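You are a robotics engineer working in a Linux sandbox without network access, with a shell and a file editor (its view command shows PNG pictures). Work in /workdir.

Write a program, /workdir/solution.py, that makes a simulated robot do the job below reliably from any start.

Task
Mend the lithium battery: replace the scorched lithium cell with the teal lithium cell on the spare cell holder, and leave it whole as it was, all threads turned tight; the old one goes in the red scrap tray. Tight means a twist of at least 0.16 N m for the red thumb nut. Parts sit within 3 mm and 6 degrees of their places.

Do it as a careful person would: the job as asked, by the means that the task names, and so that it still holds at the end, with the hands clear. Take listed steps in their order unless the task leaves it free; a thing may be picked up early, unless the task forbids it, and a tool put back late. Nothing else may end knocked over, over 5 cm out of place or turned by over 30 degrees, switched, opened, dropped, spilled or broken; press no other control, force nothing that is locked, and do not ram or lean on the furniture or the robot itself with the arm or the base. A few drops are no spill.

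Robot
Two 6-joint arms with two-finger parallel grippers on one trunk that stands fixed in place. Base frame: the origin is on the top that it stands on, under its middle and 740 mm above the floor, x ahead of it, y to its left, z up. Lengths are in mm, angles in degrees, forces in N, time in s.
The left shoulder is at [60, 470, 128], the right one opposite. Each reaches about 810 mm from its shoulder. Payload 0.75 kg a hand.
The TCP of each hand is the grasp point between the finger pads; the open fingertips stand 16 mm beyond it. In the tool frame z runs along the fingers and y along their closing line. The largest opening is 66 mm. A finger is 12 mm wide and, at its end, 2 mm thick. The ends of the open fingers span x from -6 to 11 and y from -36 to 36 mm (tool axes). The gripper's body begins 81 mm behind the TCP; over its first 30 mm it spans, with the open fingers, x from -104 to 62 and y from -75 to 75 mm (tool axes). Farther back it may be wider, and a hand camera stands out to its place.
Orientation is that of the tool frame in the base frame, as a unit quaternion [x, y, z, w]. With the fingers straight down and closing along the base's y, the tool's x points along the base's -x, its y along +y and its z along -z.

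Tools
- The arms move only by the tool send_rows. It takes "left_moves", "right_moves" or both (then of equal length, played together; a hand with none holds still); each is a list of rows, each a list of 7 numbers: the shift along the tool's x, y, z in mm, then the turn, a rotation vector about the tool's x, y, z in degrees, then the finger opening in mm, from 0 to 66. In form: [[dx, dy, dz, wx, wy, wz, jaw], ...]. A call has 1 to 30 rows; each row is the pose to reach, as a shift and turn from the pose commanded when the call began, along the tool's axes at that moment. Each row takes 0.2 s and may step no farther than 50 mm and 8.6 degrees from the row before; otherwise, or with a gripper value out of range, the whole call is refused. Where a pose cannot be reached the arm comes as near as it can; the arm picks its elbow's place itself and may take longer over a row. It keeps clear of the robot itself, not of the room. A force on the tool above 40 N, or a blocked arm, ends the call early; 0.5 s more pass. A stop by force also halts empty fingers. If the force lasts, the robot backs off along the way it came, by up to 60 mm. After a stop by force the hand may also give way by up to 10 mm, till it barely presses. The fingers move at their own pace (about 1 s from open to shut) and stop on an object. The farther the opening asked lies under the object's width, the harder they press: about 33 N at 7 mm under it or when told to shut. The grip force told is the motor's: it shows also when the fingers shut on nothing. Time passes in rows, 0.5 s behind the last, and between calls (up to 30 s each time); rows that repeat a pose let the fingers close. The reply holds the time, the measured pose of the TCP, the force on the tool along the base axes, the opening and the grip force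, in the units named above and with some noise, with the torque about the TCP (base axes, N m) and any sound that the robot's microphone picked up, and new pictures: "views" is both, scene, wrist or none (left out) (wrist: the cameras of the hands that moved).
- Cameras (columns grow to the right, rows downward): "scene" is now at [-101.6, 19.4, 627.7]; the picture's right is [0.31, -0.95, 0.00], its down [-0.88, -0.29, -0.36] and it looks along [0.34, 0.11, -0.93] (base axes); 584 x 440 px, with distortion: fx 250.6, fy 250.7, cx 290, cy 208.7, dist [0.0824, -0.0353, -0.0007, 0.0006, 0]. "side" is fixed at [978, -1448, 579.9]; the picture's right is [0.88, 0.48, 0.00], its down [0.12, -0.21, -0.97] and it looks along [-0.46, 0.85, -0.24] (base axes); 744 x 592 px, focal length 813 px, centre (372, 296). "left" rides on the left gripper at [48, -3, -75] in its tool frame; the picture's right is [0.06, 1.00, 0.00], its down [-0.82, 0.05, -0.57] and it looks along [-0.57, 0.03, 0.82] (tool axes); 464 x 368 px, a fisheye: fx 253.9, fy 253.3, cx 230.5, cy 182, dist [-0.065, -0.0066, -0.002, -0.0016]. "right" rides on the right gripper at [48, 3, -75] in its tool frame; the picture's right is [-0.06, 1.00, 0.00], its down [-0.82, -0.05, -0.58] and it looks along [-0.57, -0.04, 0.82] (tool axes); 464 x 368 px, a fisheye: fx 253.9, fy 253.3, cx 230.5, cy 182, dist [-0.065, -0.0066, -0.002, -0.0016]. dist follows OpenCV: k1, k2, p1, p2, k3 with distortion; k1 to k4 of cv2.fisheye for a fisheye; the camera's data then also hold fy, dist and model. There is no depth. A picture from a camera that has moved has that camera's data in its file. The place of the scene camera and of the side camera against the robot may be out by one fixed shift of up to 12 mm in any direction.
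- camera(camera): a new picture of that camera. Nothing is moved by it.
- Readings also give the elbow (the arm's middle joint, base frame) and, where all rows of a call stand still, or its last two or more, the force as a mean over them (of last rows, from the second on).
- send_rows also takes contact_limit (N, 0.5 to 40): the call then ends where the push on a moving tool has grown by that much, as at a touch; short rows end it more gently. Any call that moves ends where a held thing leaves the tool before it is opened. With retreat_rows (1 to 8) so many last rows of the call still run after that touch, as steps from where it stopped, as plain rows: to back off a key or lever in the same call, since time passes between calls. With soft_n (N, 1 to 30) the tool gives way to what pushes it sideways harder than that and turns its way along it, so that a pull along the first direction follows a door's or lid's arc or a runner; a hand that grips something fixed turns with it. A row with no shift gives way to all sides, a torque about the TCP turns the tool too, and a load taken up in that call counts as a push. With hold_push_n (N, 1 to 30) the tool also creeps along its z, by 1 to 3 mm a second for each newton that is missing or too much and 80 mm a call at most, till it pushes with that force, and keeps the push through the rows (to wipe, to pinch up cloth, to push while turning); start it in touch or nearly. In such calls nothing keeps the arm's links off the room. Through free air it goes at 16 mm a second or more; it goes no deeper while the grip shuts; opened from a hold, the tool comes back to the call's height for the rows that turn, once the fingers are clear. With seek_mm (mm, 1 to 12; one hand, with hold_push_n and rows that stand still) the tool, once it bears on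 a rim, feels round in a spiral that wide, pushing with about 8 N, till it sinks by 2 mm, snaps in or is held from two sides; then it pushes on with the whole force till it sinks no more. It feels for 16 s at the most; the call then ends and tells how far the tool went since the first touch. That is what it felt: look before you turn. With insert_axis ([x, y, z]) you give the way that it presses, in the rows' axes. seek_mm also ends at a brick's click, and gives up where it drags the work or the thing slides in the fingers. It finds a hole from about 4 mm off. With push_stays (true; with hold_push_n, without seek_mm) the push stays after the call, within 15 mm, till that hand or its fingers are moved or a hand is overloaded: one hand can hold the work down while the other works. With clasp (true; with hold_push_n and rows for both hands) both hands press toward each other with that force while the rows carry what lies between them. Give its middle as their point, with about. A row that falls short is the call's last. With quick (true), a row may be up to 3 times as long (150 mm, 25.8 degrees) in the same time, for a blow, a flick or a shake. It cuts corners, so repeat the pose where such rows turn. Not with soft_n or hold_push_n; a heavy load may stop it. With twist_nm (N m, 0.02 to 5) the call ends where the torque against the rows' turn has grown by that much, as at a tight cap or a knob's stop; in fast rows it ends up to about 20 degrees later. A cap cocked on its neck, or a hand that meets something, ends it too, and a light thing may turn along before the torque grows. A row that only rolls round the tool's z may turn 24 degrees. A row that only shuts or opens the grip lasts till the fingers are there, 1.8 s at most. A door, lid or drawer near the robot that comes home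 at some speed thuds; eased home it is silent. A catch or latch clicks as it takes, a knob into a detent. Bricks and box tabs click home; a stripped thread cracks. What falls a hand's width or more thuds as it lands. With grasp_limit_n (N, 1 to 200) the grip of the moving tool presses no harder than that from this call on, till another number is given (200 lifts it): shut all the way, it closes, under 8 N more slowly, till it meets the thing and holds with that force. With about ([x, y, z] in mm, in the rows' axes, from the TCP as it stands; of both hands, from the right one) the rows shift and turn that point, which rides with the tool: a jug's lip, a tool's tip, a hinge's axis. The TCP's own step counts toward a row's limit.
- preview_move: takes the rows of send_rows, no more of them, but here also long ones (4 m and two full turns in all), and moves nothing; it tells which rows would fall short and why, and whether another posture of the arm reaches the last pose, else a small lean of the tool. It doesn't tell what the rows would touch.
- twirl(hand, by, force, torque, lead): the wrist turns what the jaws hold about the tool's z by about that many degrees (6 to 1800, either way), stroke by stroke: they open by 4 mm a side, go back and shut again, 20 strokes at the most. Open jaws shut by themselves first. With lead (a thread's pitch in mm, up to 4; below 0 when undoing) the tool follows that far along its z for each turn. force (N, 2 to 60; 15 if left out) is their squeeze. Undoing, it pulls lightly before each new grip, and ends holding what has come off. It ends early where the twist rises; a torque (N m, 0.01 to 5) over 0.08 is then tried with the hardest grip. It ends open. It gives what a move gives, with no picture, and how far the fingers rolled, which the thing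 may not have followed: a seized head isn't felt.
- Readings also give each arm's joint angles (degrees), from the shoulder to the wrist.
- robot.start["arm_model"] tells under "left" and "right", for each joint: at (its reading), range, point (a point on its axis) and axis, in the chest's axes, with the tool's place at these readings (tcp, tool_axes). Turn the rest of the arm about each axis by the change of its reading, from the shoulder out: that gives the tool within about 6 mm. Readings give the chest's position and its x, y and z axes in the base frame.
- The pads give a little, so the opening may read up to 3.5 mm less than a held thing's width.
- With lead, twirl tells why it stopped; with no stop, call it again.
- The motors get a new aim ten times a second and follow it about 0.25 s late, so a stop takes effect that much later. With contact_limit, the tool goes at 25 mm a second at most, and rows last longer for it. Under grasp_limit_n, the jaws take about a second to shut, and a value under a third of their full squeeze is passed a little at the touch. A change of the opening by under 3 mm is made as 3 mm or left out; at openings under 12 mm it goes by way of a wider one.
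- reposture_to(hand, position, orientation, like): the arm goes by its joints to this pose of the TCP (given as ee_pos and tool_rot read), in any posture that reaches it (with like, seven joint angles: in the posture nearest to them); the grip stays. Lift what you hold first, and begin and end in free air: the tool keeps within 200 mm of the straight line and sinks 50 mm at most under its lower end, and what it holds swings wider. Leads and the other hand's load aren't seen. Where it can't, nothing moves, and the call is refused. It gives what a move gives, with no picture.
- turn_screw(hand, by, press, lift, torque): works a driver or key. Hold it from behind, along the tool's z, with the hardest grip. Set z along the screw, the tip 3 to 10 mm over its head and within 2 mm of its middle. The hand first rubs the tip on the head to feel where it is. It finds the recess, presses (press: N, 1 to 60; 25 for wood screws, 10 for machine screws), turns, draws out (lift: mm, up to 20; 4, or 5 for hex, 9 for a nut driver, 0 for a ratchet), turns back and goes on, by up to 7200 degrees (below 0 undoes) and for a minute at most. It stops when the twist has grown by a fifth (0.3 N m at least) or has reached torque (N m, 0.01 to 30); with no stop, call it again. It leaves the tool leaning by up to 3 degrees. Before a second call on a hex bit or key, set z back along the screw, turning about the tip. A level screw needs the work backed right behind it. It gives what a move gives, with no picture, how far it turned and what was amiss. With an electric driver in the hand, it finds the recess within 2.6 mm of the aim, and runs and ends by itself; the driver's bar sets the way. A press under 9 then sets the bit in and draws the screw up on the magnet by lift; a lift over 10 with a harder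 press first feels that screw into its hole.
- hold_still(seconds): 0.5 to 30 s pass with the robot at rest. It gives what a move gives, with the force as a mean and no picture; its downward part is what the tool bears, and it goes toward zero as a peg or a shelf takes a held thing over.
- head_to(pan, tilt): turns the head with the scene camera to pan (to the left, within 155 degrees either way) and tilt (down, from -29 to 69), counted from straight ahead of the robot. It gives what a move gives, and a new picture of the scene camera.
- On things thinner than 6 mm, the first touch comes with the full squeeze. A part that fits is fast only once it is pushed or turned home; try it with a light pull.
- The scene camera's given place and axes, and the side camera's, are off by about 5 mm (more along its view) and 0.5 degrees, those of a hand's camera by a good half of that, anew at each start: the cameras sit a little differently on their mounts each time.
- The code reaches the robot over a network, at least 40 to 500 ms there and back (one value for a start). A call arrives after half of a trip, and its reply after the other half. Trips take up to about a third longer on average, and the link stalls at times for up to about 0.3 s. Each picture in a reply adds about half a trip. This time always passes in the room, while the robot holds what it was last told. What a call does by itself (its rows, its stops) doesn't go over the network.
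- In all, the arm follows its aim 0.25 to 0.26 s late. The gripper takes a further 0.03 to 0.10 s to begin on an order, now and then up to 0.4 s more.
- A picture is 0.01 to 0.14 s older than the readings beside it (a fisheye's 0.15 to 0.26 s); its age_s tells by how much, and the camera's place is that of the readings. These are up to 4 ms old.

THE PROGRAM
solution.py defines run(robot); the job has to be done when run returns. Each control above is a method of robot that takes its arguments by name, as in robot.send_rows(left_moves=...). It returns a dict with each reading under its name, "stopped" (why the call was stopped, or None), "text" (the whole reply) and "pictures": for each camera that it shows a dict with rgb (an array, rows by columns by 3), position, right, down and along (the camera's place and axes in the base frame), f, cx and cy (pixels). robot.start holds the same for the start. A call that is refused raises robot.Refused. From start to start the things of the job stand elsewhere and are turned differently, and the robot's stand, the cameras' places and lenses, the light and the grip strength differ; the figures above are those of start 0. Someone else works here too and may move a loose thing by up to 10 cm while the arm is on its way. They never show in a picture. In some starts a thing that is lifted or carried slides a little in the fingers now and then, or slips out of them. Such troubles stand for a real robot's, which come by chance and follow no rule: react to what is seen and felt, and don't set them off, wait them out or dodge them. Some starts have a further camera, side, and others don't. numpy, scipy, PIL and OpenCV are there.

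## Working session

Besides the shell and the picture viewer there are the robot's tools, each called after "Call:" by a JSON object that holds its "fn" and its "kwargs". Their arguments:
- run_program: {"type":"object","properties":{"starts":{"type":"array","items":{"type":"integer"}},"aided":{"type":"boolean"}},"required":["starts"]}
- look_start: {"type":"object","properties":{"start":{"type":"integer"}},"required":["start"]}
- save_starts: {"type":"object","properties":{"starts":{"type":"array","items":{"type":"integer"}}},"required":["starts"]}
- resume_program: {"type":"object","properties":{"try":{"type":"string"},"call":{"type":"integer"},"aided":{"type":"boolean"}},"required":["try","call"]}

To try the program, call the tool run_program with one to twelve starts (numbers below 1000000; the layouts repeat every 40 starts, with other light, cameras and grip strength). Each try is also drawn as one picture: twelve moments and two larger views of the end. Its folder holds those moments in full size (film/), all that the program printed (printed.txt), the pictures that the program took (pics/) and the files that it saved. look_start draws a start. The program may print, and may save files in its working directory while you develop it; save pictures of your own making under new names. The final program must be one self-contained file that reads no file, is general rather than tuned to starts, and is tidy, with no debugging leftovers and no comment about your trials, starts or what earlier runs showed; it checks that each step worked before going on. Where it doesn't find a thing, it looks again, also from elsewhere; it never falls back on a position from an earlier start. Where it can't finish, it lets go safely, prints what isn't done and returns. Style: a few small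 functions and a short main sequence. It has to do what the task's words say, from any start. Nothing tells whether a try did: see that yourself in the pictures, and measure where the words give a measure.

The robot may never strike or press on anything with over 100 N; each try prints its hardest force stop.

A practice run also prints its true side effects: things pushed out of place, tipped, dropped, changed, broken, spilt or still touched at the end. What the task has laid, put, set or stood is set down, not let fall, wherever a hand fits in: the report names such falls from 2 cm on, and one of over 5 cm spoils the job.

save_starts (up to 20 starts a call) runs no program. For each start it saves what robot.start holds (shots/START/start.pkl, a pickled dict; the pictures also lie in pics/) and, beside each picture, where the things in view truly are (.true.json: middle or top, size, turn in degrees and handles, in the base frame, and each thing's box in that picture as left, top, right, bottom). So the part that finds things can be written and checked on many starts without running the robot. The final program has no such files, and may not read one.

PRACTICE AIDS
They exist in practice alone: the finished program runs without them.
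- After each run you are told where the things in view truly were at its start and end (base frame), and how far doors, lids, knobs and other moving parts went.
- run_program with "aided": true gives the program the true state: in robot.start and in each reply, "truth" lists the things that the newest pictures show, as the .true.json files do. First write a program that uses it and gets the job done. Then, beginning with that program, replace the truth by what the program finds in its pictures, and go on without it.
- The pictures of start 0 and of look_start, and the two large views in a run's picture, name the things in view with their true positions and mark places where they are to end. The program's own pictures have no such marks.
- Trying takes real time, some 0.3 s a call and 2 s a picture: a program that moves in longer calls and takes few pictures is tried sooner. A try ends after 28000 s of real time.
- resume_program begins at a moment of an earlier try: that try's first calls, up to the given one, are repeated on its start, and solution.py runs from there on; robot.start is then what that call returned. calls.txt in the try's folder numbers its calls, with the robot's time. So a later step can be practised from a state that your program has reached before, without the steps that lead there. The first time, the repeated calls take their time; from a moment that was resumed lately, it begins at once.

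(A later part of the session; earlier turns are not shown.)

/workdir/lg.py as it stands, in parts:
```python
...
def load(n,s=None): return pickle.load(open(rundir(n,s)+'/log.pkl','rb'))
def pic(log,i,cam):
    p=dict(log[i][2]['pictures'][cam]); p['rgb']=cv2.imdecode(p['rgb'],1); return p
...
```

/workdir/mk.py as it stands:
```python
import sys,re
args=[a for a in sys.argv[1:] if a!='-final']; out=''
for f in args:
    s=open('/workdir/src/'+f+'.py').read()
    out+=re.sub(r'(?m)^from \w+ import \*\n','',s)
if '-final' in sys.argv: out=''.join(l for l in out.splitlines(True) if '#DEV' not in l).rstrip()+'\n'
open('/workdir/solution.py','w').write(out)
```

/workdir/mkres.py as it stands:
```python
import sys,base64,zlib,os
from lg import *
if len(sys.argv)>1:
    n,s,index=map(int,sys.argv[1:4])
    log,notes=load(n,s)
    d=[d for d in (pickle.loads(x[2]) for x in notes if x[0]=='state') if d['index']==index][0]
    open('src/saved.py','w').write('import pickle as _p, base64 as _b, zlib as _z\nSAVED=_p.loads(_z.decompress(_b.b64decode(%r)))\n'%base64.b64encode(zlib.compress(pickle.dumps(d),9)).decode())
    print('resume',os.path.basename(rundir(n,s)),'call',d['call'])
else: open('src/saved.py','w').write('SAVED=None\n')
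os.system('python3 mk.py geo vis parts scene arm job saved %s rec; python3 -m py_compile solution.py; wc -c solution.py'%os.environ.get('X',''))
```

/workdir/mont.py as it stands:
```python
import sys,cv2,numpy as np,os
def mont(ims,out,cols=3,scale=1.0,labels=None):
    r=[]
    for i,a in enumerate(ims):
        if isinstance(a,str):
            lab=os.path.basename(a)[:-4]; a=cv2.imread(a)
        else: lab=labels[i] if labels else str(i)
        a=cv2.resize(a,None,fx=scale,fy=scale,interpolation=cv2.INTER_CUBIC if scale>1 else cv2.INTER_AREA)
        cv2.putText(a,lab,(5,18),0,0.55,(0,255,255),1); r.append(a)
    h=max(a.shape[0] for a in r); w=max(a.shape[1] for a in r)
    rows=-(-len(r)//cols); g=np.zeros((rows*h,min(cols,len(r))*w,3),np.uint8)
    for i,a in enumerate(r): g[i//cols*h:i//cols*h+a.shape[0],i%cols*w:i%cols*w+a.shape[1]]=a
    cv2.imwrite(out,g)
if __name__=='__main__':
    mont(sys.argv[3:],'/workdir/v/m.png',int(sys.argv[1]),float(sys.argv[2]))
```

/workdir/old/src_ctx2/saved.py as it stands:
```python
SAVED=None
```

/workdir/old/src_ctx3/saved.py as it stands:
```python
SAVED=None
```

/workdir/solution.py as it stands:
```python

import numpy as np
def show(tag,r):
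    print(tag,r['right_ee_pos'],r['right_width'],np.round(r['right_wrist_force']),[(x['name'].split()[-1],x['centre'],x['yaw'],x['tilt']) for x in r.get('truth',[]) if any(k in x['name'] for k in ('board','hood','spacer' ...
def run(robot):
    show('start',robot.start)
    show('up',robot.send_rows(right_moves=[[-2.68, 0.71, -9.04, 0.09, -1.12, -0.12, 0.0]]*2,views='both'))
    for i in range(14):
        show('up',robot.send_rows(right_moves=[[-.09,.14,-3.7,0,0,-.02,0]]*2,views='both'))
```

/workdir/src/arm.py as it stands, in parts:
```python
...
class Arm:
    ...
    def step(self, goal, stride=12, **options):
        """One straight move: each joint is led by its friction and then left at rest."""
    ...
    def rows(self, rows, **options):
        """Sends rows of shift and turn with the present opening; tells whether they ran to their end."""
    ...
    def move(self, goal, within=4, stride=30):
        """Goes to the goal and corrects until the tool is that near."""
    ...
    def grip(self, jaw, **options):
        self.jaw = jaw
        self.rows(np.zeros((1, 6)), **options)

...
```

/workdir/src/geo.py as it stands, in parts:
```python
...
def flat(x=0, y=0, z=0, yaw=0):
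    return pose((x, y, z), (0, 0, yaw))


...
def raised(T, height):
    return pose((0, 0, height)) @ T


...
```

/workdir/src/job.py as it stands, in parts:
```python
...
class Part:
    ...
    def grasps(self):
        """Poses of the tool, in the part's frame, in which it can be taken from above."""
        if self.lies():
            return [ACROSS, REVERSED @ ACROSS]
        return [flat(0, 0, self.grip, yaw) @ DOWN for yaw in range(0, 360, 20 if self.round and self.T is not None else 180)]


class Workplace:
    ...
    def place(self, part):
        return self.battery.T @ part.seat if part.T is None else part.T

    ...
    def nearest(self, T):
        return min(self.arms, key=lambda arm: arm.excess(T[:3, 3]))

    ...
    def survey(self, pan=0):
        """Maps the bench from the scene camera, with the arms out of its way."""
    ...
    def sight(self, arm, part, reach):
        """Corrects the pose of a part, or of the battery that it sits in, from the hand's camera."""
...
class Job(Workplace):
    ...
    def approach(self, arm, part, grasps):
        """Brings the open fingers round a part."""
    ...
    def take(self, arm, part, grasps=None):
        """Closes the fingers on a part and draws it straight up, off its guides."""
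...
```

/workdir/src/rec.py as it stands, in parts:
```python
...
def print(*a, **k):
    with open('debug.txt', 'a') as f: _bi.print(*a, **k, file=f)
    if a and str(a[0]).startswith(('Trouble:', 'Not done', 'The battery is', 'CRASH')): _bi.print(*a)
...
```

```bash
cd /workdir; python3 - <<'E'
from lg import *
log,notes=load(31,41)
k=0
for i,(name,args,rep) in enumerate(log):
    if args.get('views')=='both':
        t={x['name']:(x['centre'],x.get('yaw'),x.get('tilt'),x.get('foot_top_z')) for x in rep.get('truth',[]) if any(s in x['name'] for s in('board','hood','spacer','base'))}
        side='right' if 'right_moves' in args else 'left'
        print(i,rep[side+'_wrist_force'],rep[side+'_width'],[(n.split()[-1],v[0],v[1],v[2]) for n,v in t.items()])
E
```

```text
14 [-1.7, -3.5, -5.7] 41.0 [('base', [267.0, -78.0, 52.0], -111.0, 0), ('spacer', [267.0, -78.0, 71.0], -111.0, 0), ('board', [267.0, -78.0, 82.0], -111.0, 0), ('hood', [266.0, -79.0, 96.0], -111.0, 1)]
21 [0.9, 2.6, -2.6] 41.0 [('base', [267.0, -78.0, 52.0], -111.0, 0), ('spacer', [267.0, -78.0, 71.0], -111.0, 0), ('board', [266.0, -78.0, 82.0], -111.0, 0), ('hood', [267.0, -78.0, 97.0], -111.0, 0)]
29 [4.4, 9.0, -0.9] 41.0 [('base', [267.0, -78.0, 52.0], -111.0, 0), ('spacer', [267.0, -78.0, 71.0], -111.0, 0), ('hood', [267.0, -77.0, 97.0], -111.0, 0)]
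40 [-1.2, -4.0, -4.8] 41.0 [('base', [267.0, -78.0, 52.0], -111.0, 0), ('spacer', [267.0, -78.0, 71.0], -111.0, 0), ('board', [267.0, -79.0, 82.0], -111.0, 0), ('hood', [266.0, -79.0, 98.0], -111.0, 0)]
47 [-3.2, -4.6, -4.2] 41.0 [('base', [267.0, -78.0, 52.0], -111.0, 0), ('spacer', [267.0, -78.0, 71.0], -111.0, 0), ('board', [267.0, -79.0, 82.0], -111.0, 0), ('hood', [267.0, -79.0, 98.0], -111.0, 0)]
55 [-1.5, -1.9, -5.7] 41.0 [('base', [267.0, -78.0, 52.0], -111.0, 0), ('spacer', [267.0, -78.0, 71.0], -111.0, 0), ('board', [267.0, -79.0, 82.0], -111.0, 0), ('hood', [266.0, -79.0, 98.0], -111.0, 1)]
66 [1.4, 4.9, -1.2] 41.0 [('base', [267.0, -78.0, 52.0], -111.0, 0), ('spacer', [267.0, -78.0, 71.0], -111.0, 0), ('board', [267.0, -79.0, 82.0], -111.0, 0), ('hood', [267.0, -79.0, 97.0], -111.0, 0)]
74 [-0.3, -1.9, -4.8] 41.0 [('base', [267.0, -78.0, 52.0], -111.0, 0), ('spacer', [267.0, -78.0, 71.0], -111.0, 0), ('board', [267.0, -79.0, 82.0], -111.0, 0), ('hood', [267.0, -79.0, 98.0], -111.0, 0)]
81 [3.0, 7.3, -1.2] 41.0 [('base', [267.0, -78.0, 52.0], -111.0, 0), ('spacer', [267.0, -78.0, 71.0], -111.0, 0), ('board', [267.0, -79.0, 82.0], -111.0, 0), ('hood', [267.0, -78.0, 97.0], -111.0, 0)]
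93 [-1.1, -0.5, -4.6] 41.0 [('base', [267.0, -78.0, 52.0], -111.0, 0), ('spacer', [267.0, -78.0, 71.0], -111.0, 0), ('board', [267.0, -79.0, 82.0], -111.0, 0), ('hood', [267.0, -79.0, 97.0], -111.0, 0)]
101 [1.9, 1.8, -2.4] 41.0 [('base', [267.0, -78.0, 52.0], -111.0, 0), ('spacer', [267.0, -78.0, 71.0], -111.0, 0), ('board', [267.0, -79.0, 101.0], -111.0, 0), ('hood', [267.0, -79.0, 97.0], -111.0, 0)]
103 [0.1, 2.3, -2.8] 41.0 [('base', [267.0, -78.0, 52.0], -111.0, 0), ('spacer', [267.0, -78.0, 71.0], -111.0, 0), ('board', [267.0, -79.0, 101.0], -111.0, 0), ('hood', [267.0, -79.0, 96.0], -111.0, 0)]
111 [1.4, 1.1, -2.8] 41.0 [('base', [267.0, -78.0, 52.0], -111.0, 0), ('spacer', [267.0, -78.0, 71.0], -111.0, 0), ('board', [267.0, -78.0, 82.0], -111.0, 0), ('hood', [267.0, -79.0, 98.0], -111.0, 0)]
122 [-3.6, -7.3, -5.3] 41.0 [('base', [267.0, -78.0, 52.0], -111.0, 0), ('spacer', [267.0, -78.0, 71.0], -111.0, 0), ('board', [267.0, -78.0, 82.0], -111.0, 0), ('hood', [267.0, -79.0, 98.0], -111.0, 1)]
130 [4.4, 9.9, 1.4] 41.0 [('base', [267.0, -78.0, 52.0], -111.0, 0), ('spacer', [267.0, -78.0, 71.0], -111.0, 0), ('board', [267.0, -78.0, 82.0], -111.0, 0), ('hood', [267.0, -78.0, 97.0], -111.0, 1)]
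138 [0.7, 2.4, -3.0] 41.0 [('base', [267.0, -78.0, 52.0], -111.0, 0), ('spacer', [267.0, -78.0, 71.0], -112.0, 0), ('board', [267.0, -78.0, 82.0], -111.0, 0), ('hood', [267.0, -78.0, 97.0], -111.0, 0)]
150 [-1.7, -4.1, -5.1] 41.0 [('base', [267.0, -78.0, 52.0], -111.0, 0), ('spacer', [267.0, -78.0, 71.0], -111.0, 0), ('board', [266.0, -78.0, 82.0], -111.0, 0), ('hood', [266.0, -79.0, 97.0], -111.0, 0)]
160 [-1.5, -0.9, -4.2] 41.0 [('base', [267.0, -78.0, 52.0], -111.0, 0), ('spacer', [267.0, -78.0, 71.0], -111.0, 0), ('board', [266.0, -78.0, 82.0], -111.0, 0), ('hood', [267.0, -79.0, 98.0], -111.0, 0)]
167 [-2.8, -6.5, -6.8] 41.0 [('base', [267.0, -78.0, 52.0], -111.0, 0), ('spacer', [267.0, -78.0, 71.0], -111.0, 0), ('board', [267.0, -78.0, 82.0], -111.0, 0), ('hood', [267.0, -79.0, 97.0], -111.0, 0)]
184 [-0.2, -0.6, -3.9] 41.0 [('base', [267.0, -79.0, 52.0], -110.0, 0), ('spacer', [267.0, -78.0, 71.0], -111.0, 0), ('board', [267.0, -78.0, 82.0], -110.0, 0), ('hood', [267.0, -80.0, 97.0], -110.0, 0)]
191 [-1.2, -3.3, -4.3] 41.0 [('base', [267.0, -79.0, 52.0], -110.0, 0), ('spacer', [267.0, -78.0, 71.0], -111.0, 0), ('board', [266.0, -78.0, 82.0], -110.0, 0), ('hood', [267.0, -78.0, 98.0], -110.0, 0)]
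204 [3.6, 8.6, -0.1] 41.0 [('base', [267.0, -78.0, 52.0], -110.0, 0), ('spacer', [267.0, -78.0, 71.0], -111.0, 0), ('board', [266.0, -78.0, 82.0], -110.0, 0), ('hood', [268.0, -78.0, 98.0], -110.0, 0)]
220 [0.6, 1.3, -3.7] 41.0 [('base', [266.0, -80.0, 52.0], -110.0, 0), ('spacer', [267.0, -79.0, 71.0], -111.0, 0), ('board', [266.0, -79.0, 82.0], -110.0, 0), ('hood', [266.0, -80.0, 97.0], -110.0, 0)]
227 [-2.4, -4.5, -4.7] 41.0 [('base', [266.0, -80.0, 52.0], -110.0, 0), ('spacer', [267.0, -79.0, 71.0], -111.0, 0), ('board', [266.0, -80.0, 103.0], -110.0, 0), ('hood', [267.0, -80.0, 98.0], -110.0, 1)]
229 [4.3, 7.6, 3.6] 41.0 [('base', [266.0, -80.0, 52.0], -110.0, 0), ('spacer', [267.0, -79.0, 71.0], -111.0, 0), ('board', [267.0, -79.0, 101.0], -110.0, 0), ('hood', [267.0, -79.0, 97.0], -110.0, 0)]
236 [-1.8, -5.3, -5.8] 41.0 [('base', [266.0, -80.0, 52.0], -110.0, 0), ('spacer', [267.0, -79.0, 71.0], -111.0, 0), ('board', [266.0, -80.0, 102.0], -110.0, 0), ('hood', [266.0, -81.0, 97.0], -110.0, 1)]
238 [4.0, 9.4, 2.4] 41.0 [('base', [266.0, -80.0, 52.0], -110.0, 0), ('spacer', [266.0, -79.0, 71.0], -110.0, 0), ('board', [267.0, -79.0, 82.0], -110.0, 0), ('hood', [267.0, -79.0, 97.0], -110.0, 0)]
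250 [-1.2, -3.0, -3.6] 41.0 [('base', [266.0, -80.0, 52.0], -110.0, 0), ('spacer', [267.0, -79.0, 71.0], -110.0, 0), ('board', [267.0, -79.0, 82.0], -110.0, 0), ('hood', [267.0, -80.0, 97.0], -110.0, 1)]
258 [-1.4, -4.1, -6.0] 41.0 [('base', [266.0, -80.0, 52.0], -110.0, 0), ('spacer', [267.0, -79.0, 71.0], -110.0, 0), ('board', [267.0, -79.0, 82.0], -110.0, 0), ('hood', [267.0, -81.0, 97.0], -110.0, 0)]
266 [0.7, 2.7, -3.0] 41.0 [('base', [266.0, -80.0, 52.0], -110.0, 0), ('spacer', [267.0, -79.0, 71.0], -110.0, 0), ('board', [267.0, -79.0, 82.0], -110.0, 0), ('hood', [267.0, -80.0, 97.0], -110.0, 0)]
277 [-1.9, -2.8, -3.9] 41.0 [('base', [266.0, -80.0, 52.0], -110.0, 0), ('spacer', [267.0, -79.0, 71.0], -111.0, 0), ('board', [266.0, -79.0, 82.0], -110.0, 0), ('hood', [267.0, -80.0, 98.0], -110.0, 0)]
285 [3.7, 8.4, -0.9] 41.0 [('base', [266.0, -80.0, 52.0], -110.0, 0), ('spacer', [267.0, -79.0, 71.0], -111.0, 0), ('board', [266.0, -79.0, 82.0], -110.0, 0), ('hood', [267.0, -80.0, 97.0], -110.0, 0)]
292 [-2.0, -4.0, -5.1] 41.0 [('base', [266.0, -80.0, 52.0], -110.0, 0), ('spacer', [267.0, -79.0, 71.0], -111.0, 0), ('board', [267.0, -80.0, 82.0], -110.0, 0), ('hood', [267.0, -80.0, 97.0], -110.0, 0)]
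308 [-1.9, -3.5, -4.7] 41.0 [('base', [267.0, -80.0, 52.0], -110.0, 0), ('spacer', [267.0, -80.0, 71.0], -110.0, 0), ('board', [267.0, -79.0, 82.0], -109.0, 0), ('hood', [267.0, -81.0, 96.0], -110.0, 0)]
318 [0.9, 2.6, -1.6] 41.0 [('base', [267.0, -80.0, 52.0], -110.0, 0), ('spacer', [267.0, -80.0, 71.0], -110.0, 0), ('board', [267.0, -80.0, 82.0], -109.0, 0), ('hood', [267.0, -81.0, 97.0], -110.0, 0)]
330 [-0.1, -1.2, -3.3] 41.0 [('base', [267.0, -79.0, 52.0], -109.0, 0), ('spacer', [268.0, -79.0, 71.0], -110.0, 0), ('hood', [268.0, -78.0, 97.0], -109.0, 0)]
346 [-2.1, -5.7, -6.5] 41.0 [('base', [267.0, -79.0, 52.0], -109.0, 0), ('spacer', [267.0, -79.0, 71.0], -110.0, 0), ('board', [268.0, -79.0, 82.0], -109.0, 0), ('hood', [267.0, -80.0, 97.0], -109.0, 0)]
359 [3.4, 8.1, -0.6] 41.0 [('base', [267.0, -79.0, 52.0], -109.0, 0), ('spacer', [267.0, -79.0, 71.0], -110.0, 0), ('board', [267.0, -80.0, 82.0], -109.0, 0), ('hood', [267.0, -80.0, 96.0], -109.0, 1)]
366 [-0.9, -1.5, -5.3] 41.0 [('base', [267.0, -79.0, 52.0], -109.0, 0), ('spacer', [267.0, -79.0, 71.0], -110.0, 0), ('board', [267.0, -80.0, 82.0], -109.0, 0), ('hood', [267.0, -81.0, 99.0], -109.0, 0)]
```

```bash
cd /workdir; cat > src/exp12.py <<'E'

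def board_z(job, arm):
    arm.grip(arm.jaw, views='scene')
    z = [int(x['centre'][2]) for x in arm.reply.get('truth', []) if 'board' in x['name']]
    return z[0] if z else -1

def remedy(arm, k):
    Z = [0] * 6
    if k == 'y': arm.rows([[0, 2.5, 0, 0, 0, 0]] * 2 + [[0, -2.5, 0, 0, 0, 0]] * 2 + [Z])
    if k == 'x': arm.rows([[3, 0, 0, 0, 0, 0]] * 2 + [[-3, 0, 0, 0, 0, 0]] * 2 + [Z])
    if k == 'roll': arm.rows([[0, 0, 0, 0, 0, 3]] * 2 + [[0, 0, 0, 0, 0, -3]] * 2 + [Z])
    if k == 'dip': arm.rows([[0, 0, 9, 0, 0, 0]] * 2 + [Z] * 2)
    if k == 'wait': arm.rows([Z] * 10)

def lifts(job):
    hood = job.layers[-1]; arm = job.nearest(job.place(hood)); rng = np.random.default_rng(1)
    job.survey()
    job.approach(arm, hood, hood.grasps())
    seat = arm.T.copy(); n = 0; kinds = ['y', 'roll', 'dip', 'x', 'wait']
    for i in range(90):
        off = np.array([rng.uniform(-1, 1), rng.uniform(-2, 0.5)]); yaw = rng.uniform(-1.5, 1.5)
        goal = seat @ flat(*off, 0, yaw)
        arm.move(goal, 1.5, 8)
        arm.grip(0)
        start = arm.T.copy()
        arm.step(raised(start, 23), 6)
        out = [board_z(job, arm)]
        if out[0] > 85:
            for j in range(5):
                k = kinds[(n + j) % 5]
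                remedy(arm, k); out += [k, board_z(job, arm)]
                if 0 < out[-1] < 85: break
            n += 1
        print('lift', i, off, '%.1f' % yaw, out)
        arm.move(raised(seat, 12), .8, 6)
        arm.step(raised(seat, -.5), 3)
        if abs(gap(seat, arm.T)[2]) > 3: print('not down', gap(seat, arm.T)); arm.step(raised(seat, 14)); arm.move(raised(seat, 12), .8, 6); arm.step(raised(seat, -.5), 3)
        arm.grip(hood.opening)
        if i % 5 == 4:
            arm.step(raised(arm.T, 32), 10); job.sight(arm, hood, 5)
            seat = job.place(hood) @ max(hood.grasps(), key=lambda g: (job.place(hood) @ g)[:3, 0] @ seat[:3, 0])
            arm.move(raised(seat, 14), 1.5, 12)

def steps(job):
    return [('x', print)] * 3 + [('lifts', lifts, job)]
E
X=exp12 python3 mkres.py 27 41 3
```

```text
632679 solution.py
resume 027_start41 call 118
```

Call:
{"fn": "resume_program", "kwargs": {"try": "027_start41", "call": 118, "aided": true}}

```text
start 41: the program ran to its end; ended at 1788 s after 916 calls; force stops 0; side effects: none; picture: runs/032_start41/film.png
truly, at the start (base frame, mm): battery base middle [266.0, -79.0, 52.0], turned -112.0 degrees; teal lithium cell middle [278.0, -49.0, 41.0], turned -112.0 degrees; teal lithium cell middle [270.0, -69.0, 41.0], turned -112.0 degrees; teal lithium cell middle [233.0, -273.0, 33.0], turned 140.0 degrees; teal lithium cell middle [255.0, -108.0, 41.0], turned -112.0 degrees; grey battery hood middle [266.0, -79.0, 78.0], turned -112.0 degrees; red thumb nut middle [288.0, -23.0, 102.0], turned -112.0 degrees; red thumb nut middle [244.0, -135.0, 102.0], turned -112.0 degrees; scorched lithium cell middle [262.0, -89.0, 41.0], turned -112.0 degrees; red scrap tray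 top [241.0, 162.0, 4.0], turned -81.0 degrees; battery leaflet middle [459.0, -59.0, 133.0], turned -88.0 degrees; red scrap tray middle [241.0, 162.0, 14.0], turned -81.0 degrees; spare cell holder middle [293.0, -240.0, 11.0], turned -96.0 degrees; yellow polishing cloth middle [423.0, 310.0, 18.0], its own corners [[497.0, 290.0, 1.0], [512.0, 374.0, 7.0], [339.0, 287.0, 1.0], [414.0, 184.0, 1.0]], 29% lying open
truly, at the end (base frame, mm): battery base middle [268.0, -83.0, 52.0], turned -109.0 degrees; teal lithium cell middle [278.0, -53.0, 41.0], turned -109.0 degrees; teal lithium cell middle [271.0, -73.0, 41.0], turned -109.0 degrees; teal lithium cell middle [233.0, -273.0, 33.0], turned 140.0 degrees; teal lithium cell middle [258.0, -112.0, 41.0], turned -109.0 degrees; grey battery hood middle [268.0, -82.0, 78.0], turned -109.0 degrees; red thumb nut middle [140.0, -250.0, 7.0], turned 74.0 degrees; red thumb nut middle [102.0, -201.0, 7.0], turned 133.0 degrees; scorched lithium cell middle [264.0, -93.0, 41.0], turned -109.0 degrees; red scrap tray top [241.0, 162.0, 4.0], turned -81.0 degrees; spare cell holder middle [293.0, -240.0, 11.0], turned -96.0 degrees; yellow polishing cloth middle [423.0, 310.0, 18.0], its own corners [[497.0, 290.0, 1.0], [512.0, 374.0, 7.0], [339.0, 287.0, 1.0], [414.0, 184.0, 1.0]], 29% lying open; red scrap tray middle [241.0, 162.0, 14.0], turned -81.0 degrees
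The battery is mended.
```

```bash
cd /workdir; grep -E "lift|not down|Trouble" runs/032_start41/debug.txt | awk '{printf "%s; ", $0} END{print ""}' | sed 's/lift //g'
```

```text
0 [0.  0.4] -1.1 [-1]; 1 [ 0.9 -1.2] -0.2 [-1]; 2 [ 0.7 -1. ] 0.1 [-1]; 3 [-0.9 -0.1] 0.1 [-1]; 4 [-0.3 -0. ] -0.6 [-1]; 5 [-0.1 -1.7] -0.3 [-1]; 6 [-0.6 -1.3] 0.8 [-1]; 7 [-0.4 -0.8] 1.4 [-1]; 8 [ 0.9 -0.2] 0.1 [-1]; 9 [-0.4 -1.6] 1.4 [-1]; 10 [ 0.  -1.7] 0.4 [-1]; 11 [ 0.6 -0.5] 1.3 [-1]; 12 [-0.9 -0.7] -0.1 [-1]; 13 [-0.9 -0.4] 1.1 [-1]; 14 [ 0.2 -1.3] 1.0 [-1]; 15 [ 0.  -0.7] 0.8 [-1]; 16 [-0.7  0. ] 0.5 [-1]; 17 [ 0.6 -1.5] 0.9 [-1]; 18 [-0.6 -1.8] 1.1 [-1]; 19 [0.7 0.2] -0.1 [-1]; 20 [-0.5 -2. ] 0.4 [-1]; 21 [0.4 0.1] -0.7 [-1]; 22 [-0.6 -0.4] 0.9 [-1]; 23 [ 0.9 -1.6] -0.1 [-1]; 24 [ 0.8 -0.9] 0.3 [-1]; 25 [-1.  -0.3] 1.3 [-1]; 26 [0.7 0.2] 0.5 [-1]; 27 [-0.5 -0.1] -0.9 [-1]; 28 [ 0.7 -1.8] 1.0 [-1]; 29 [-0.7 -1.1] -0.5 [-1]; 30 [ 0.4 -1.6] -0.3 [-1]; 31 [-1.  -1.3] -0.2 [-1]; 32 [-0.8 -0.4] -0.4 [-1]; 33 [ 0.5 -0.4] -0.2 [-1]; 34 [ 0.7 -0.4] 0.9 [-1]; 35 [-0.3 -0.6] -0.9 [-1]; 36 [ 1.  -1.4] -0.7 [-1]; 37 [-0.9 -1.4] 0.8 [-1]; 38 [ 0.4 -1.7] -0.4 [-1]; 39 [-0.2 -0.3] -0.1 [-1]; 40 [0.2 0.1] 0.7 [-1]; 41 [-0.3 -0.9] -0.4 [-1]; 42 [-0.8 -1.5] -0.6 [-1]; 43 [-0.4 -1.2] 0.2 [-1]; 44 [ 0.9 -0.1] 0.9 [-1]; 45 [ 0.5 -0.5] 1.3 [-1]; 46 [ 0.4 -0.7] -1.3 [-1]; 47 [-0.  -1.5] -1.1 [-1]; 48 [ 0. -0.] -0.6 [-1]; 49 [ 0.5 -0.7] -1.1 [-1]; 50 [ 0.9 -1. ] -0.6 [-1]; 51 [ 0.7 -1.7] 0.7 [-1]; 52 [-0.6 -1. ] -0.8 [-1]; 53 [ 0.7 -1. ] 1.4 [-1]; 54 [ 0.3 -0.3] 0.1 [-1]; 55 [-0.4 -1. ] 1.3 [-1]; 56 [-0.6  0.5] 0.8 [-1]; 57 [-0.3 -0.4] -0.4 [-1]; 58 [-0.2 -0.7] -1.4 [-1]; 59 [-0.   0.4] -0.6 [-1]; 60 [ 0.5 -0.9] -0.9 [-1]; 61 [ 0.8 -2. ] -0.6 [-1]; 62 [ 1.  -1.3] 1.0 [-1]; 63 [0.2 0. ] 0.4 [-1]; 64 [-0.3 -0.1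] -1.4 [-1]; 65 [-0.1 -1.1] -0.1 [-1]; 66 [-0.7 -1.4] 0.2 [-1]; 67 [-0.2 -0. ] 0.3 [-1]; 68 [ 0.7 -0.2] 0.3 [-1]; 69 [-0.4 -0. ] -0.7 [-1]; 70 [-0.8  0.4] 0.1 [-1]; not down [ 0.1 -0.8 -3.1 -0.4  0.2 -0.2]; 71 [ 0.5 -0.7] 0.3 [-1]; 72 [-0.9 -1.5] 0.5 [-1]; 73 [ 0.1 -1.6] 1.4 [-1]; 74 [-0.7 -0.7] -1.1 [-1]; 75 [ 0.4 -1.3] -1.1 [-1]; 76 [-0.9 -1.6] -0.9 [-1]; 77 [ 0.1 -0.9] 1.4 [-1]; 78 [ 0.9 -0. ] 0.5 [-1]; 79 [0.7 0.3] -1.4 [-1]; 80 [-0.8 -1.1] -1.2 [-1]; 81 [ 0.2 -1.3] -0.7 [-1]; 82 [-0.4 -1.8] 0.7 [-1]; 83 [ 0.3 -0.5] -1.4 [-1]; 84 [-0.1 -0.3] -1.0 [-1]; 85 [-0.2 -2. ] -1.3 [-1]; 86 [-0.6 -1. ] -0.1 [-1]; 87 [ 0.8 -1.2] -1.4 [-1]; 88 [ 0.7 -1.8] -1.2 [-1]; 89 [ 0.9 -0.1] -0.5 [-1]; 
```

```bash
cd /workdir; python3 - <<'E'
from lg import *
log,notes=load(31,41)
ims=[]
for i in (93,101,111,227):
    print(list(log[i][2]['pictures']), [ (x['name'],{k:v for k,v in x.items() if k not in('name',)}) for x in log[i][2]['truth'] if 'board' in x['name']])
    ims.append(cv2.resize(pic(log,i,'right')['rgb'][:,:,::-1],None,fx=1.5,fy=1.5,interpolation=cv2.INTER_CUBIC))
cv2.imwrite('v/m.png',np.vstack([np.hstack(ims[:2]),np.hstack(ims[2:])]))
E
```

```text
['scene', 'right'] [('blue contact board', {'centre': [267.0, -79.0, 82.0], 'size': [140.0, 28.0, 18.0], 'yaw': -111.0, 'tilt': 0, 'foot_top_z': [73.0, 91.0]})]
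['scene', 'right'] [('blue contact board', {'centre': [267.0, -79.0, 101.0], 'size': [140.0, 28.0, 18.0], 'yaw': -111.0, 'tilt': 0, 'foot_top_z': [92.0, 111.0]})]
['scene', 'right'] [('blue contact board', {'centre': [267.0, -78.0, 82.0], 'size': [140.0, 28.0, 18.0], 'yaw': -111.0, 'tilt': 0, 'foot_top_z': [73.0, 91.0]})]
['scene', 'right'] [('blue contact board', {'centre': [266.0, -80.0, 103.0], 'size': [140.0, 28.0, 18.0], 'yaw': -110.0, 'tilt': 0, 'foot_top_z': [93.0, 112.0]})]
```

View /workdir/v/m.png

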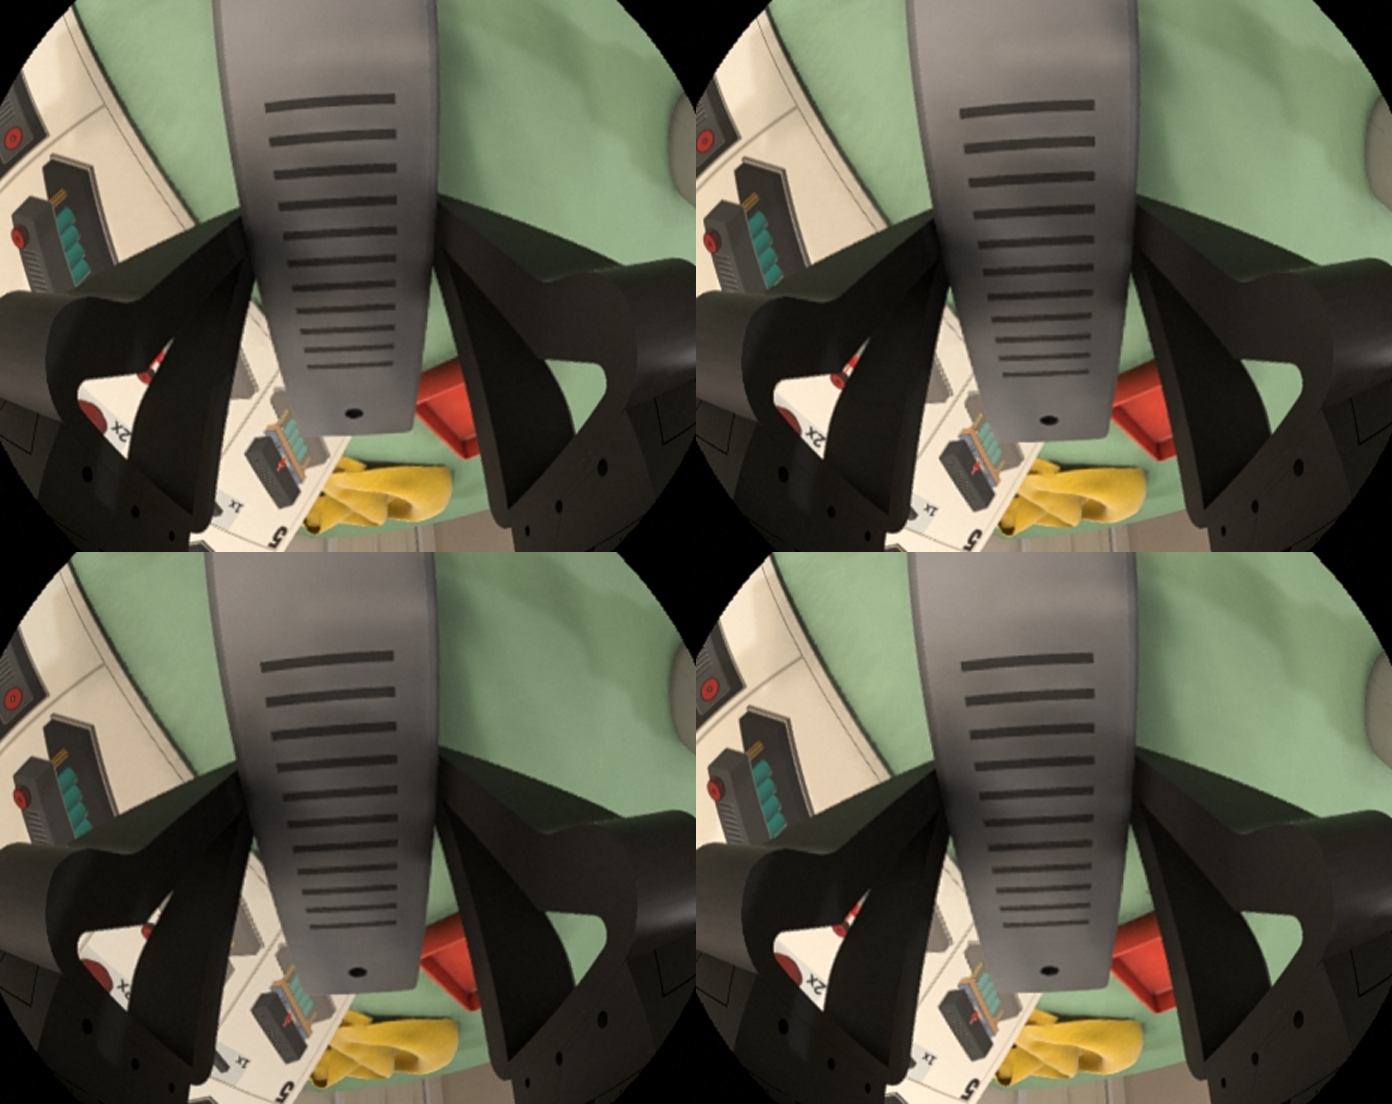

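```bash
cd /workdir; sed -i "s/views='scene'/views='wrist'/; s/range(90)/range(48)/" src/exp12.py; X=exp12 python3 mkres.py 27 41 3
```

```text
632679 solution.py
resume 027_start41 call 118
```

Call:
{"fn": "resume_program", "kwargs": {"try": "027_start41", "call": 118, "aided": true}}

```text
start 41: the program ran to its end; ended at 1095 s after 482 calls; force stops 0; side effects: none; picture: runs/033_start41/film.png
truly, at the start (base frame, mm): battery base middle [266.0, -79.0, 52.0], turned -112.0 degrees; teal lithium cell middle [278.0, -49.0, 41.0], turned -112.0 degrees; teal lithium cell middle [270.0, -69.0, 41.0], turned -112.0 degrees; teal lithium cell middle [233.0, -273.0, 33.0], turned 140.0 degrees; teal lithium cell middle [255.0, -108.0, 41.0], turned -112.0 degrees; grey battery hood middle [266.0, -79.0, 78.0], turned -112.0 degrees; red thumb nut middle [288.0, -23.0, 102.0], turned -112.0 degrees; red thumb nut middle [244.0, -135.0, 102.0], turned -112.0 degrees; scorched lithium cell middle [262.0, -89.0, 41.0], turned -112.0 degrees; red scrap tray top [241.0, 162.0, 4.0], turned -81.0 degrees; battery leaflet middle [459.0, -59.0, 133.0], turned -88.0 degrees; red scrap tray middle [241.0, 162.0, 14.0], turned -81.0 degrees; spare cell holder middle [293.0, -240.0, 11.0], turned -96.0 degrees; yellow polishing cloth middle [423.0, 310.0, 18.0], its own corners [[497.0, 290.0, 1.0], [512.0, 374.0, 7.0], [339.0, 287.0, 1.0], [414.0, 184.0, 1.0]], 29% lying open
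truly, at the end (base frame, mm): battery base middle [268.0, -79.0, 52.0], turned -110.0 degrees; teal lithium cell middle [279.0, -50.0, 41.0], turned -110.0 degrees; teal lithium cell middle [271.0, -70.0, 41.0], turned -110.0 degrees; teal lithium cell middle [233.0, -273.0, 33.0], turned 140.0 degrees; teal lithium cell middle [257.0, -109.0, 41.0], turned -110.0 degrees; grey battery hood middle [268.0, -79.0, 78.0], turned -111.0 degrees; red thumb nut middle [140.0, -250.0, 7.0], turned 74.0 degrees; red thumb nut middle [102.0, -201.0, 7.0], turned 133.0 degrees; scorched lithium cell middle [264.0, -89.0, 41.0], turned -110.0 degrees; red scrap tray top [241.0, 162.0, 4.0], turned -81.0 degrees; spare cell holder middle [293.0, -240.0, 11.0], turned -96.0 degrees; yellow polishing cloth middle [423.0, 310.0, 18.0], its own corners [[497.0, 290.0, 1.0], [512.0, 374.0, 7.0], [339.0, 287.0, 1.0], [414.0, 184.0, 1.0]], 29% lying open; red scrap tray middle [241.0, 162.0, 14.0], turned -81.0 degrees; battery leaflet middle [459.0, -59.0, 133.0], turned -88.0 degrees
The battery is mended.
```

```bash
cd /workdir; grep -E "lift|not down|Trouble" runs/033_start41/debug.txt | grep -v "\[82\]" | awk '{printf "%s; ", $0} END{print ""}' | sed 's/lift //g'
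```

```text
14 [ 0.2 -1.3] 1.0 [104, 'y', 105, 'roll', 105, 'dip', 103, 'x', 82]; 30 [ 0.4 -1.6] -0.3 [101, 'roll', 82]; 
```

```bash
cd /workdir; python3 - <<'E'
from lg import *
for n in (31,33):
    log,notes=load(n,41); prev=82
    for i,(name,args,rep) in enumerate(log):
        z=[x['centre'][2] for x in rep.get('truth',[]) if 'board' in x['name']]
        if z and args.get('views'):
            if z[0]>85: print(n,i,i+118,z,rep['time'])
E
sed -n '219p;345p' runs/031_start41/calls.txt | cut -c1-200
cat > solution.py <<'E'
def run(robot):
    def go(name, rows):
        r = robot.send_rows(right_moves=[list(row) + [0] for row in rows], views='wrist')
        print(name, r['right_ee_pos'], [(x['name'].split()[-1], x['centre'], x['yaw']) for x in r['truth'] if any(k in x['name'] for k in ('board', 'hood', 'base'))])
    Z = [0] * 6
    go('still', [Z])
    for _ in range(2):
        go('x+', [[3.5, 0, 0, 0, 0, 0], [7, 0, 0, 0, 0, 0], [7, 0, 0, 0, 0, 0]])
        go('x-', [[-5, 0, 0, 0, 0, 0], [-10, 0, 0, 0, 0, 0], [-14, 0, 0, 0, 0, 0], [-14, 0, 0, 0, 0, 0]])
        go('x0', [[3.5, 0, 0, 0, 0, 0], [7, 0, 0, 0, 0, 0], [7, 0, 0, 0, 0, 0]])
E
```

```text
31 101 219 [101.0] 490.6
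31 103 221 [101.0] 493.1
31 227 345 [103.0] 700.3
31 229 347 [101.0] 703.0
31 236 354 [102.0] 714.1
33 151 269 [104.0] 564.2
33 153 271 [105.0] 566.8
33 155 273 [105.0] 569.5
33 157 275 [103.0] 571.9
33 311 429 [101.0] 820.7
219 490.6 s send_rows
345 700.3 s send_rows
```

Call:
{"fn": "resume_program", "kwargs": {"try": "031_start41", "call": 219, "aided": true}}

```text
start 41: the program ran to its end; ended at 500 s after 7 calls; force stops 0; side effects: bp hood is still touched; picture: runs/034_start41/film.png
truly, at the start (base frame, mm): battery base middle [266.0, -79.0, 52.0], turned -112.0 degrees; teal lithium cell middle [278.0, -49.0, 41.0], turned -112.0 degrees; teal lithium cell middle [270.0, -69.0, 41.0], turned -112.0 degrees; teal lithium cell middle [233.0, -273.0, 33.0], turned 140.0 degrees; teal lithium cell middle [255.0, -108.0, 41.0], turned -112.0 degrees; grey battery hood middle [266.0, -79.0, 78.0], turned -112.0 degrees; red thumb nut middle [288.0, -23.0, 102.0], turned -112.0 degrees; red thumb nut middle [244.0, -135.0, 102.0], turned -112.0 degrees; scorched lithium cell middle [262.0, -89.0, 41.0], turned -112.0 degrees; red scrap tray top [241.0, 162.0, 4.0], turned -81.0 degrees; battery leaflet middle [459.0, -59.0, 133.0], turned -88.0 degrees; red scrap tray middle [241.0, 162.0, 14.0], turned -81.0 degrees; spare cell holder middle [293.0, -240.0, 11.0], turned -96.0 degrees; yellow polishing cloth middle [423.0, 310.0, 18.0], its own corners [[497.0, 290.0, 1.0], [512.0, 374.0, 7.0], [339.0, 287.0, 1.0], [414.0, 184.0, 1.0]], 29% lying open
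truly, at the end (base frame, mm): battery base middle [266.0, -79.0, 52.0], turned -111.0 degrees; teal lithium cell middle [277.0, -50.0, 41.0], turned -112.0 degrees; teal lithium cell middle [270.0, -69.0, 41.0], turned -111.0 degrees; teal lithium cell middle [233.0, -273.0, 33.0], turned 140.0 degrees; teal lithium cell middle [254.0, -108.0, 41.0], turned -111.0 degrees; orange cell spacer middle [266.0, -79.0, 71.0], turned -112.0 degrees; blue contact board middle [268.0, -76.0, 109.0], turned -111.0 degrees; grey battery hood middle [268.0, -76.0, 105.0], turned -111.0 degrees; red thumb nut middle [140.0, -250.0, 7.0], turned 74.0 degrees; red thumb nut middle [102.0, -201.0, 7.0], turned 133.0 degrees; scorched lithium cell middle [262.0, -89.0, 41.0], turned -111.0 degrees; red scrap tray top [241.0, 162.0, 4.0], turned -81.0 degrees; battery leaflet middle [459.0, -59.0, 133.0], turned -88.0 degrees; spare cell holder middle [293.0, -240.0, 11.0], turned -96.0 degrees; red scrap tray middle [241.0, 162.0, 14.0], turned -81.0 degrees; yellow polishing cloth middle [423.0, 310.0, 18.0], its own corners [[497.0, 290.0, 1.0], [512.0, 374.0, 7.0], [339.0, 287.0, 1.0], [414.0, 184.0, 1.0]], 29% lying open
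still [261.9, -74.4, 110.7] [('base', [267.0, -78.0, 52.0], -111.0), ('board', [267.0, -79.0, 102.0], -111.0), ('hood', [267.0, -79.0, 97.0], -111.0)]
x+ [260.8, -76.3, 109.8] [('base', [266.0, -80.0, 52.0], -111.0), ('board', [266.0, -81.0, 101.0], -111.0), ('hood', [266.0, -81.0, 96.0], -111.0)]
x- [264.0, -70.8, 118.6] [('base', [267.0, -78.0, 52.0], -111.0), ('board', [269.0, -75.0, 109.0], -111.0), ('hood', [269.0, -75.0, 105.0], -111.0)]
x0 [263.7, -71.2, 118.5] [('base', [267.0, -78.0, 52.0], -111.0), ('board', [269.0, -76.0, 109.0], -111.0), ('hood', [269.0, -76.0, 105.0], -111.0)]
x+ [260.9, -75.5, 111.7] [('base', [266.0, -80.0, 52.0], -111.0), ('board', [266.0, -80.0, 102.0], -111.0), ('hood', [266.0, -80.0, 98.0], -111.0)]
x- [263.9, -70.2, 118.9] [('base', [266.0, -79.0, 52.0], -111.0), ('board', [269.0, -75.0, 110.0], -111.0), ('hood', [269.0, -75.0, 105.0], -111.0)]
x0 [263.4, -71.5, 118.4] [('base', [266.0, -79.0, 52.0], -111.0), ('board', [268.0, -76.0, 109.0], -111.0), ('hood', [268.0, -76.0, 105.0], -111.0)]
```

Call:
{"fn": "resume_program", "kwargs": {"try": "033_start41", "call": 269, "aided": true}}

```text
start 41: the program ran to its end; ended at 574 s after 7 calls; force stops 0; side effects: bp hood is still touched; picture: runs/035_start41/film.png
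truly, at the start (base frame, mm): battery base middle [266.0, -79.0, 52.0], turned -112.0 degrees; teal lithium cell middle [278.0, -49.0, 41.0], turned -112.0 degrees; teal lithium cell middle [270.0, -69.0, 41.0], turned -112.0 degrees; teal lithium cell middle [233.0, -273.0, 33.0], turned 140.0 degrees; teal lithium cell middle [255.0, -108.0, 41.0], turned -112.0 degrees; grey battery hood middle [266.0, -79.0, 78.0], turned -112.0 degrees; red thumb nut middle [288.0, -23.0, 102.0], turned -112.0 degrees; red thumb nut middle [244.0, -135.0, 102.0], turned -112.0 degrees; scorched lithium cell middle [262.0, -89.0, 41.0], turned -112.0 degrees; red scrap tray top [241.0, 162.0, 4.0], turned -81.0 degrees; battery leaflet middle [459.0, -59.0, 133.0], turned -88.0 degrees; red scrap tray middle [241.0, 162.0, 14.0], turned -81.0 degrees; spare cell holder middle [293.0, -240.0, 11.0], turned -96.0 degrees; yellow polishing cloth middle [423.0, 310.0, 18.0], its own corners [[497.0, 290.0, 1.0], [512.0, 374.0, 7.0], [339.0, 287.0, 1.0], [414.0, 184.0, 1.0]], 29% lying open
truly, at the end (base frame, mm): battery base middle [266.0, -80.0, 52.0], turned -111.0 degrees; teal lithium cell middle [277.0, -51.0, 41.0], turned -111.0 degrees; teal lithium cell middle [270.0, -70.0, 41.0], turned -111.0 degrees; teal lithium cell middle [233.0, -273.0, 33.0], turned 140.0 degrees; teal lithium cell middle [255.0, -109.0, 41.0], turned -111.0 degrees; orange cell spacer middle [267.0, -80.0, 71.0], turned -111.0 degrees; blue contact board middle [269.0, -76.0, 109.0], turned -111.0 degrees; grey battery hood middle [269.0, -76.0, 105.0], turned -111.0 degrees; red thumb nut middle [140.0, -250.0, 7.0], turned 74.0 degrees; red thumb nut middle [102.0, -201.0, 7.0],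 turned 133.0 degrees; scorched lithium cell middle [263.0, -90.0, 41.0], turned -111.0 degrees; red scrap tray top [241.0, 162.0, 4.0], turned -81.0 degrees; battery leaflet middle [459.0, -59.0, 133.0], turned -88.0 degrees; spare cell holder middle [293.0, -240.0, 11.0], turned -96.0 degrees; red scrap tray middle [241.0, 162.0, 14.0], turned -81.0 degrees; yellow polishing cloth middle [423.0, 310.0, 18.0], its own corners [[497.0, 290.0, 1.0], [512.0, 374.0, 7.0], [339.0, 287.0, 1.0], [414.0, 184.0, 1.0]], 29% lying open
still [262.5, -74.0, 114.2] [('base', [267.0, -79.0, 52.0], -111.0), ('board', [267.0, -79.0, 105.0], -111.0), ('hood', [267.0, -79.0, 100.0], -111.0)]
x+ [261.7, -74.9, 112.5] [('base', [267.0, -79.0, 52.0], -111.0), ('board', [267.0, -80.0, 103.0], -111.0), ('hood', [267.0, -80.0, 98.0], -111.0)]
x- [265.7, -68.6, 120.5] [('base', [267.0, -79.0, 52.0], -111.0), ('board', [270.0, -74.0, 111.0], -111.0), ('hood', [270.0, -74.0, 106.0], -111.0)]
x0 [264.4, -70.9, 118.7] [('base', [267.0, -79.0, 52.0], -111.0), ('board', [269.0, -76.0, 109.0], -111.0), ('hood', [269.0, -76.0, 105.0], -111.0)]
x+ [261.2, -75.9, 112.4] [('base', [266.0, -80.0, 52.0], -111.0), ('board', [266.0, -81.0, 103.0], -111.0), ('hood', [266.0, -81.0, 98.0], -111.0)]
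x- [264.6, -69.9, 120.1] [('base', [266.0, -80.0, 52.0], -111.0), ('board', [269.0, -75.0, 110.0], -111.0), ('hood', [269.0, -75.0, 106.0], -111.0)]
x0 [264.0, -71.1, 118.7] [('base', [266.0, -80.0, 52.0], -111.0), ('board', [269.0, -76.0, 109.0], -111.0), ('hood', [269.0, -76.0, 105.0], -111.0)]
```

```bash
cd /workdir; cat > src/exp13.py <<'E'

def under(job):
    hood = job.layers[-1]; arm = job.nearest(job.place(hood)); other = [a for a in job.arms if a is not arm][0]
    job.survey()
    job.take(arm, hood)
    arm.step(raised(arm.T, 120), 30)
    R = Rotation.from_matrix(np.array([[0, 0, 1.], [1, 0, 0], [0, 1, 0]]).T)
    r = job.robot.reposture_to(hand='right', position=[280, -120, 260], orientation=R.as_quat().tolist())
    for z, tilt in ((260, 0), (230, 20), (300, -20)):
        R2 = Rotation.from_matrix(np.array([[0, 0, 1.], [-1, 0, 0], [0, -1, 0]]).T) * Rotation.from_euler('y', 25 + tilt, degrees=True)
        try:
            job.robot.reposture_to(hand='left', position=[280, 10, z - 15], orientation=R2.as_quat().tolist())
            job.robot.camera(camera='left')
        except job.robot.Refused as e:
            print('refused', e)

def steps(job):
    return [('x', print)] * 3 + [('under', under, job)]
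Job.free_hands = lambda job: None
E
X=exp13 python3 mkres.py 27 41 3
```

```text
631582 solution.py
resume 027_start41 call 118
```

Call:
{"fn": "resume_program", "kwargs": {"try": "027_start41", "call": 118, "aided": true}}

```text
start 41: the program ran to its end; ended at 356 s after 18 calls; force stops 0; side effects: bp hood is still touched; picture: runs/036_start41/film.png
truly, at the start (base frame, mm): battery base middle [266.0, -79.0, 52.0], turned -112.0 degrees; teal lithium cell middle [278.0, -49.0, 41.0], turned -112.0 degrees; teal lithium cell middle [270.0, -69.0, 41.0], turned -112.0 degrees; teal lithium cell middle [233.0, -273.0, 33.0], turned 140.0 degrees; teal lithium cell middle [255.0, -108.0, 41.0], turned -112.0 degrees; grey battery hood middle [266.0, -79.0, 78.0], turned -112.0 degrees; red thumb nut middle [288.0, -23.0, 102.0], turned -112.0 degrees; red thumb nut middle [244.0, -135.0, 102.0], turned -112.0 degrees; scorched lithium cell middle [262.0, -89.0, 41.0], turned -112.0 degrees; red scrap tray top [241.0, 162.0, 4.0], turned -81.0 degrees; battery leaflet middle [459.0, -59.0, 133.0], turned -88.0 degrees; red scrap tray middle [241.0, 162.0, 14.0], turned -81.0 degrees; spare cell holder middle [293.0, -240.0, 11.0], turned -96.0 degrees; yellow polishing cloth middle [423.0, 310.0, 18.0], its own corners [[497.0, 290.0, 1.0], [512.0, 374.0, 7.0], [339.0, 287.0, 1.0], [414.0, 184.0, 1.0]], 29% lying open
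truly, at the end (base frame, mm): battery base middle [267.0, -78.0, 52.0], turned -111.0 degrees; teal lithium cell middle [278.0, -49.0, 41.0], turned -111.0 degrees; teal lithium cell middle [271.0, -68.0, 41.0], turned -111.0 degrees; teal lithium cell middle [233.0, -273.0, 33.0], turned 140.0 degrees; teal lithium cell middle [256.0, -108.0, 41.0], turned -111.0 degrees; orange cell spacer middle [267.0, -78.0, 71.0], turned -111.0 degrees; blue contact board middle [267.0, -78.0, 82.0], turned -111.0 degrees; grey battery hood middle [275.0, -100.0, 249.0], turned 158.0 degrees; red thumb nut middle [140.0, -250.0, 7.0], turned 74.0 degrees; red thumb nut middle [102.0, -201.0, 7.0], turned 133.0 degrees; scorched lithium cell middle [263.0, -88.0, 41.0], turned -111.0 degrees; red scrap tray top [241.0, 162.0, 4.0], turned -81.0 degrees; battery leaflet middle [459.0, -59.0, 133.0], turned -88.0 degrees; spare cell holder middle [293.0, -240.0, 11.0], turned -96.0 degrees; red scrap tray middle [241.0, 162.0, 14.0], turned -81.0 degrees; yellow polishing cloth middle [423.0, 310.0, 18.0], its own corners [[497.0, 290.0, 1.0], [512.0, 374.0, 7.0], [339.0, 287.0, 1.0], [414.0, 184.0, 1.0]], 29% lying open
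CRASH Traceback (most recent call last):
  File "solution.py", line 1297, in run
    _run(REC)
    ~~~~^^^^^
  File "solution.py", line 1195, in run
    state(job, count - len(todo), todo[0][0] if todo else 'end')  #DEV
    ~~~~~^^^^^^^^^^^^^^^^^^^^^^^^^^^^^^^^^^^^^^^^^^^^^^^^^^^^^^^
  File "solution.py", line 1279, in state
    print('== %d %s call %d t=%.0f' % (index, name, d['call'], REC.last['time']))
                                                               ~~~~~~~~^^^^^^^^
KeyError: 'time'
```

```bash
cd /workdir; tail -5 runs/036_start41/debug.txt; python3 - <<'E'
from lg import *
log,notes=load(36,41)
ims=[]
for i,(n,a,r) in enumerate(log):
    if n=='camera': ims.append(cv2.resize(pic(log,i,'left')['rgb'][:,:,::-1],None,fx=1.5,fy=1.5,interpolation=cv2.INTER_CUBIC)); print([(x['name'],x['centre']) for x in r['truth'] if 'board' in x['name'] or 'hood' in x['name']])
cv2.imwrite('v/m.png',np.hstack(ims))
E
```

```text
  File "solution.py", line 1279, in state
    print('== %d %s call %d t=%.0f' % (index, name, d['call'], REC.last['time']))
                                                               ~~~~~~~~^^^^^^^^
KeyError: 'time'

[('blue contact board', [267.0, -78.0, 82.0]), ('grey battery hood', [275.0, -100.0, 249.0])]
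```

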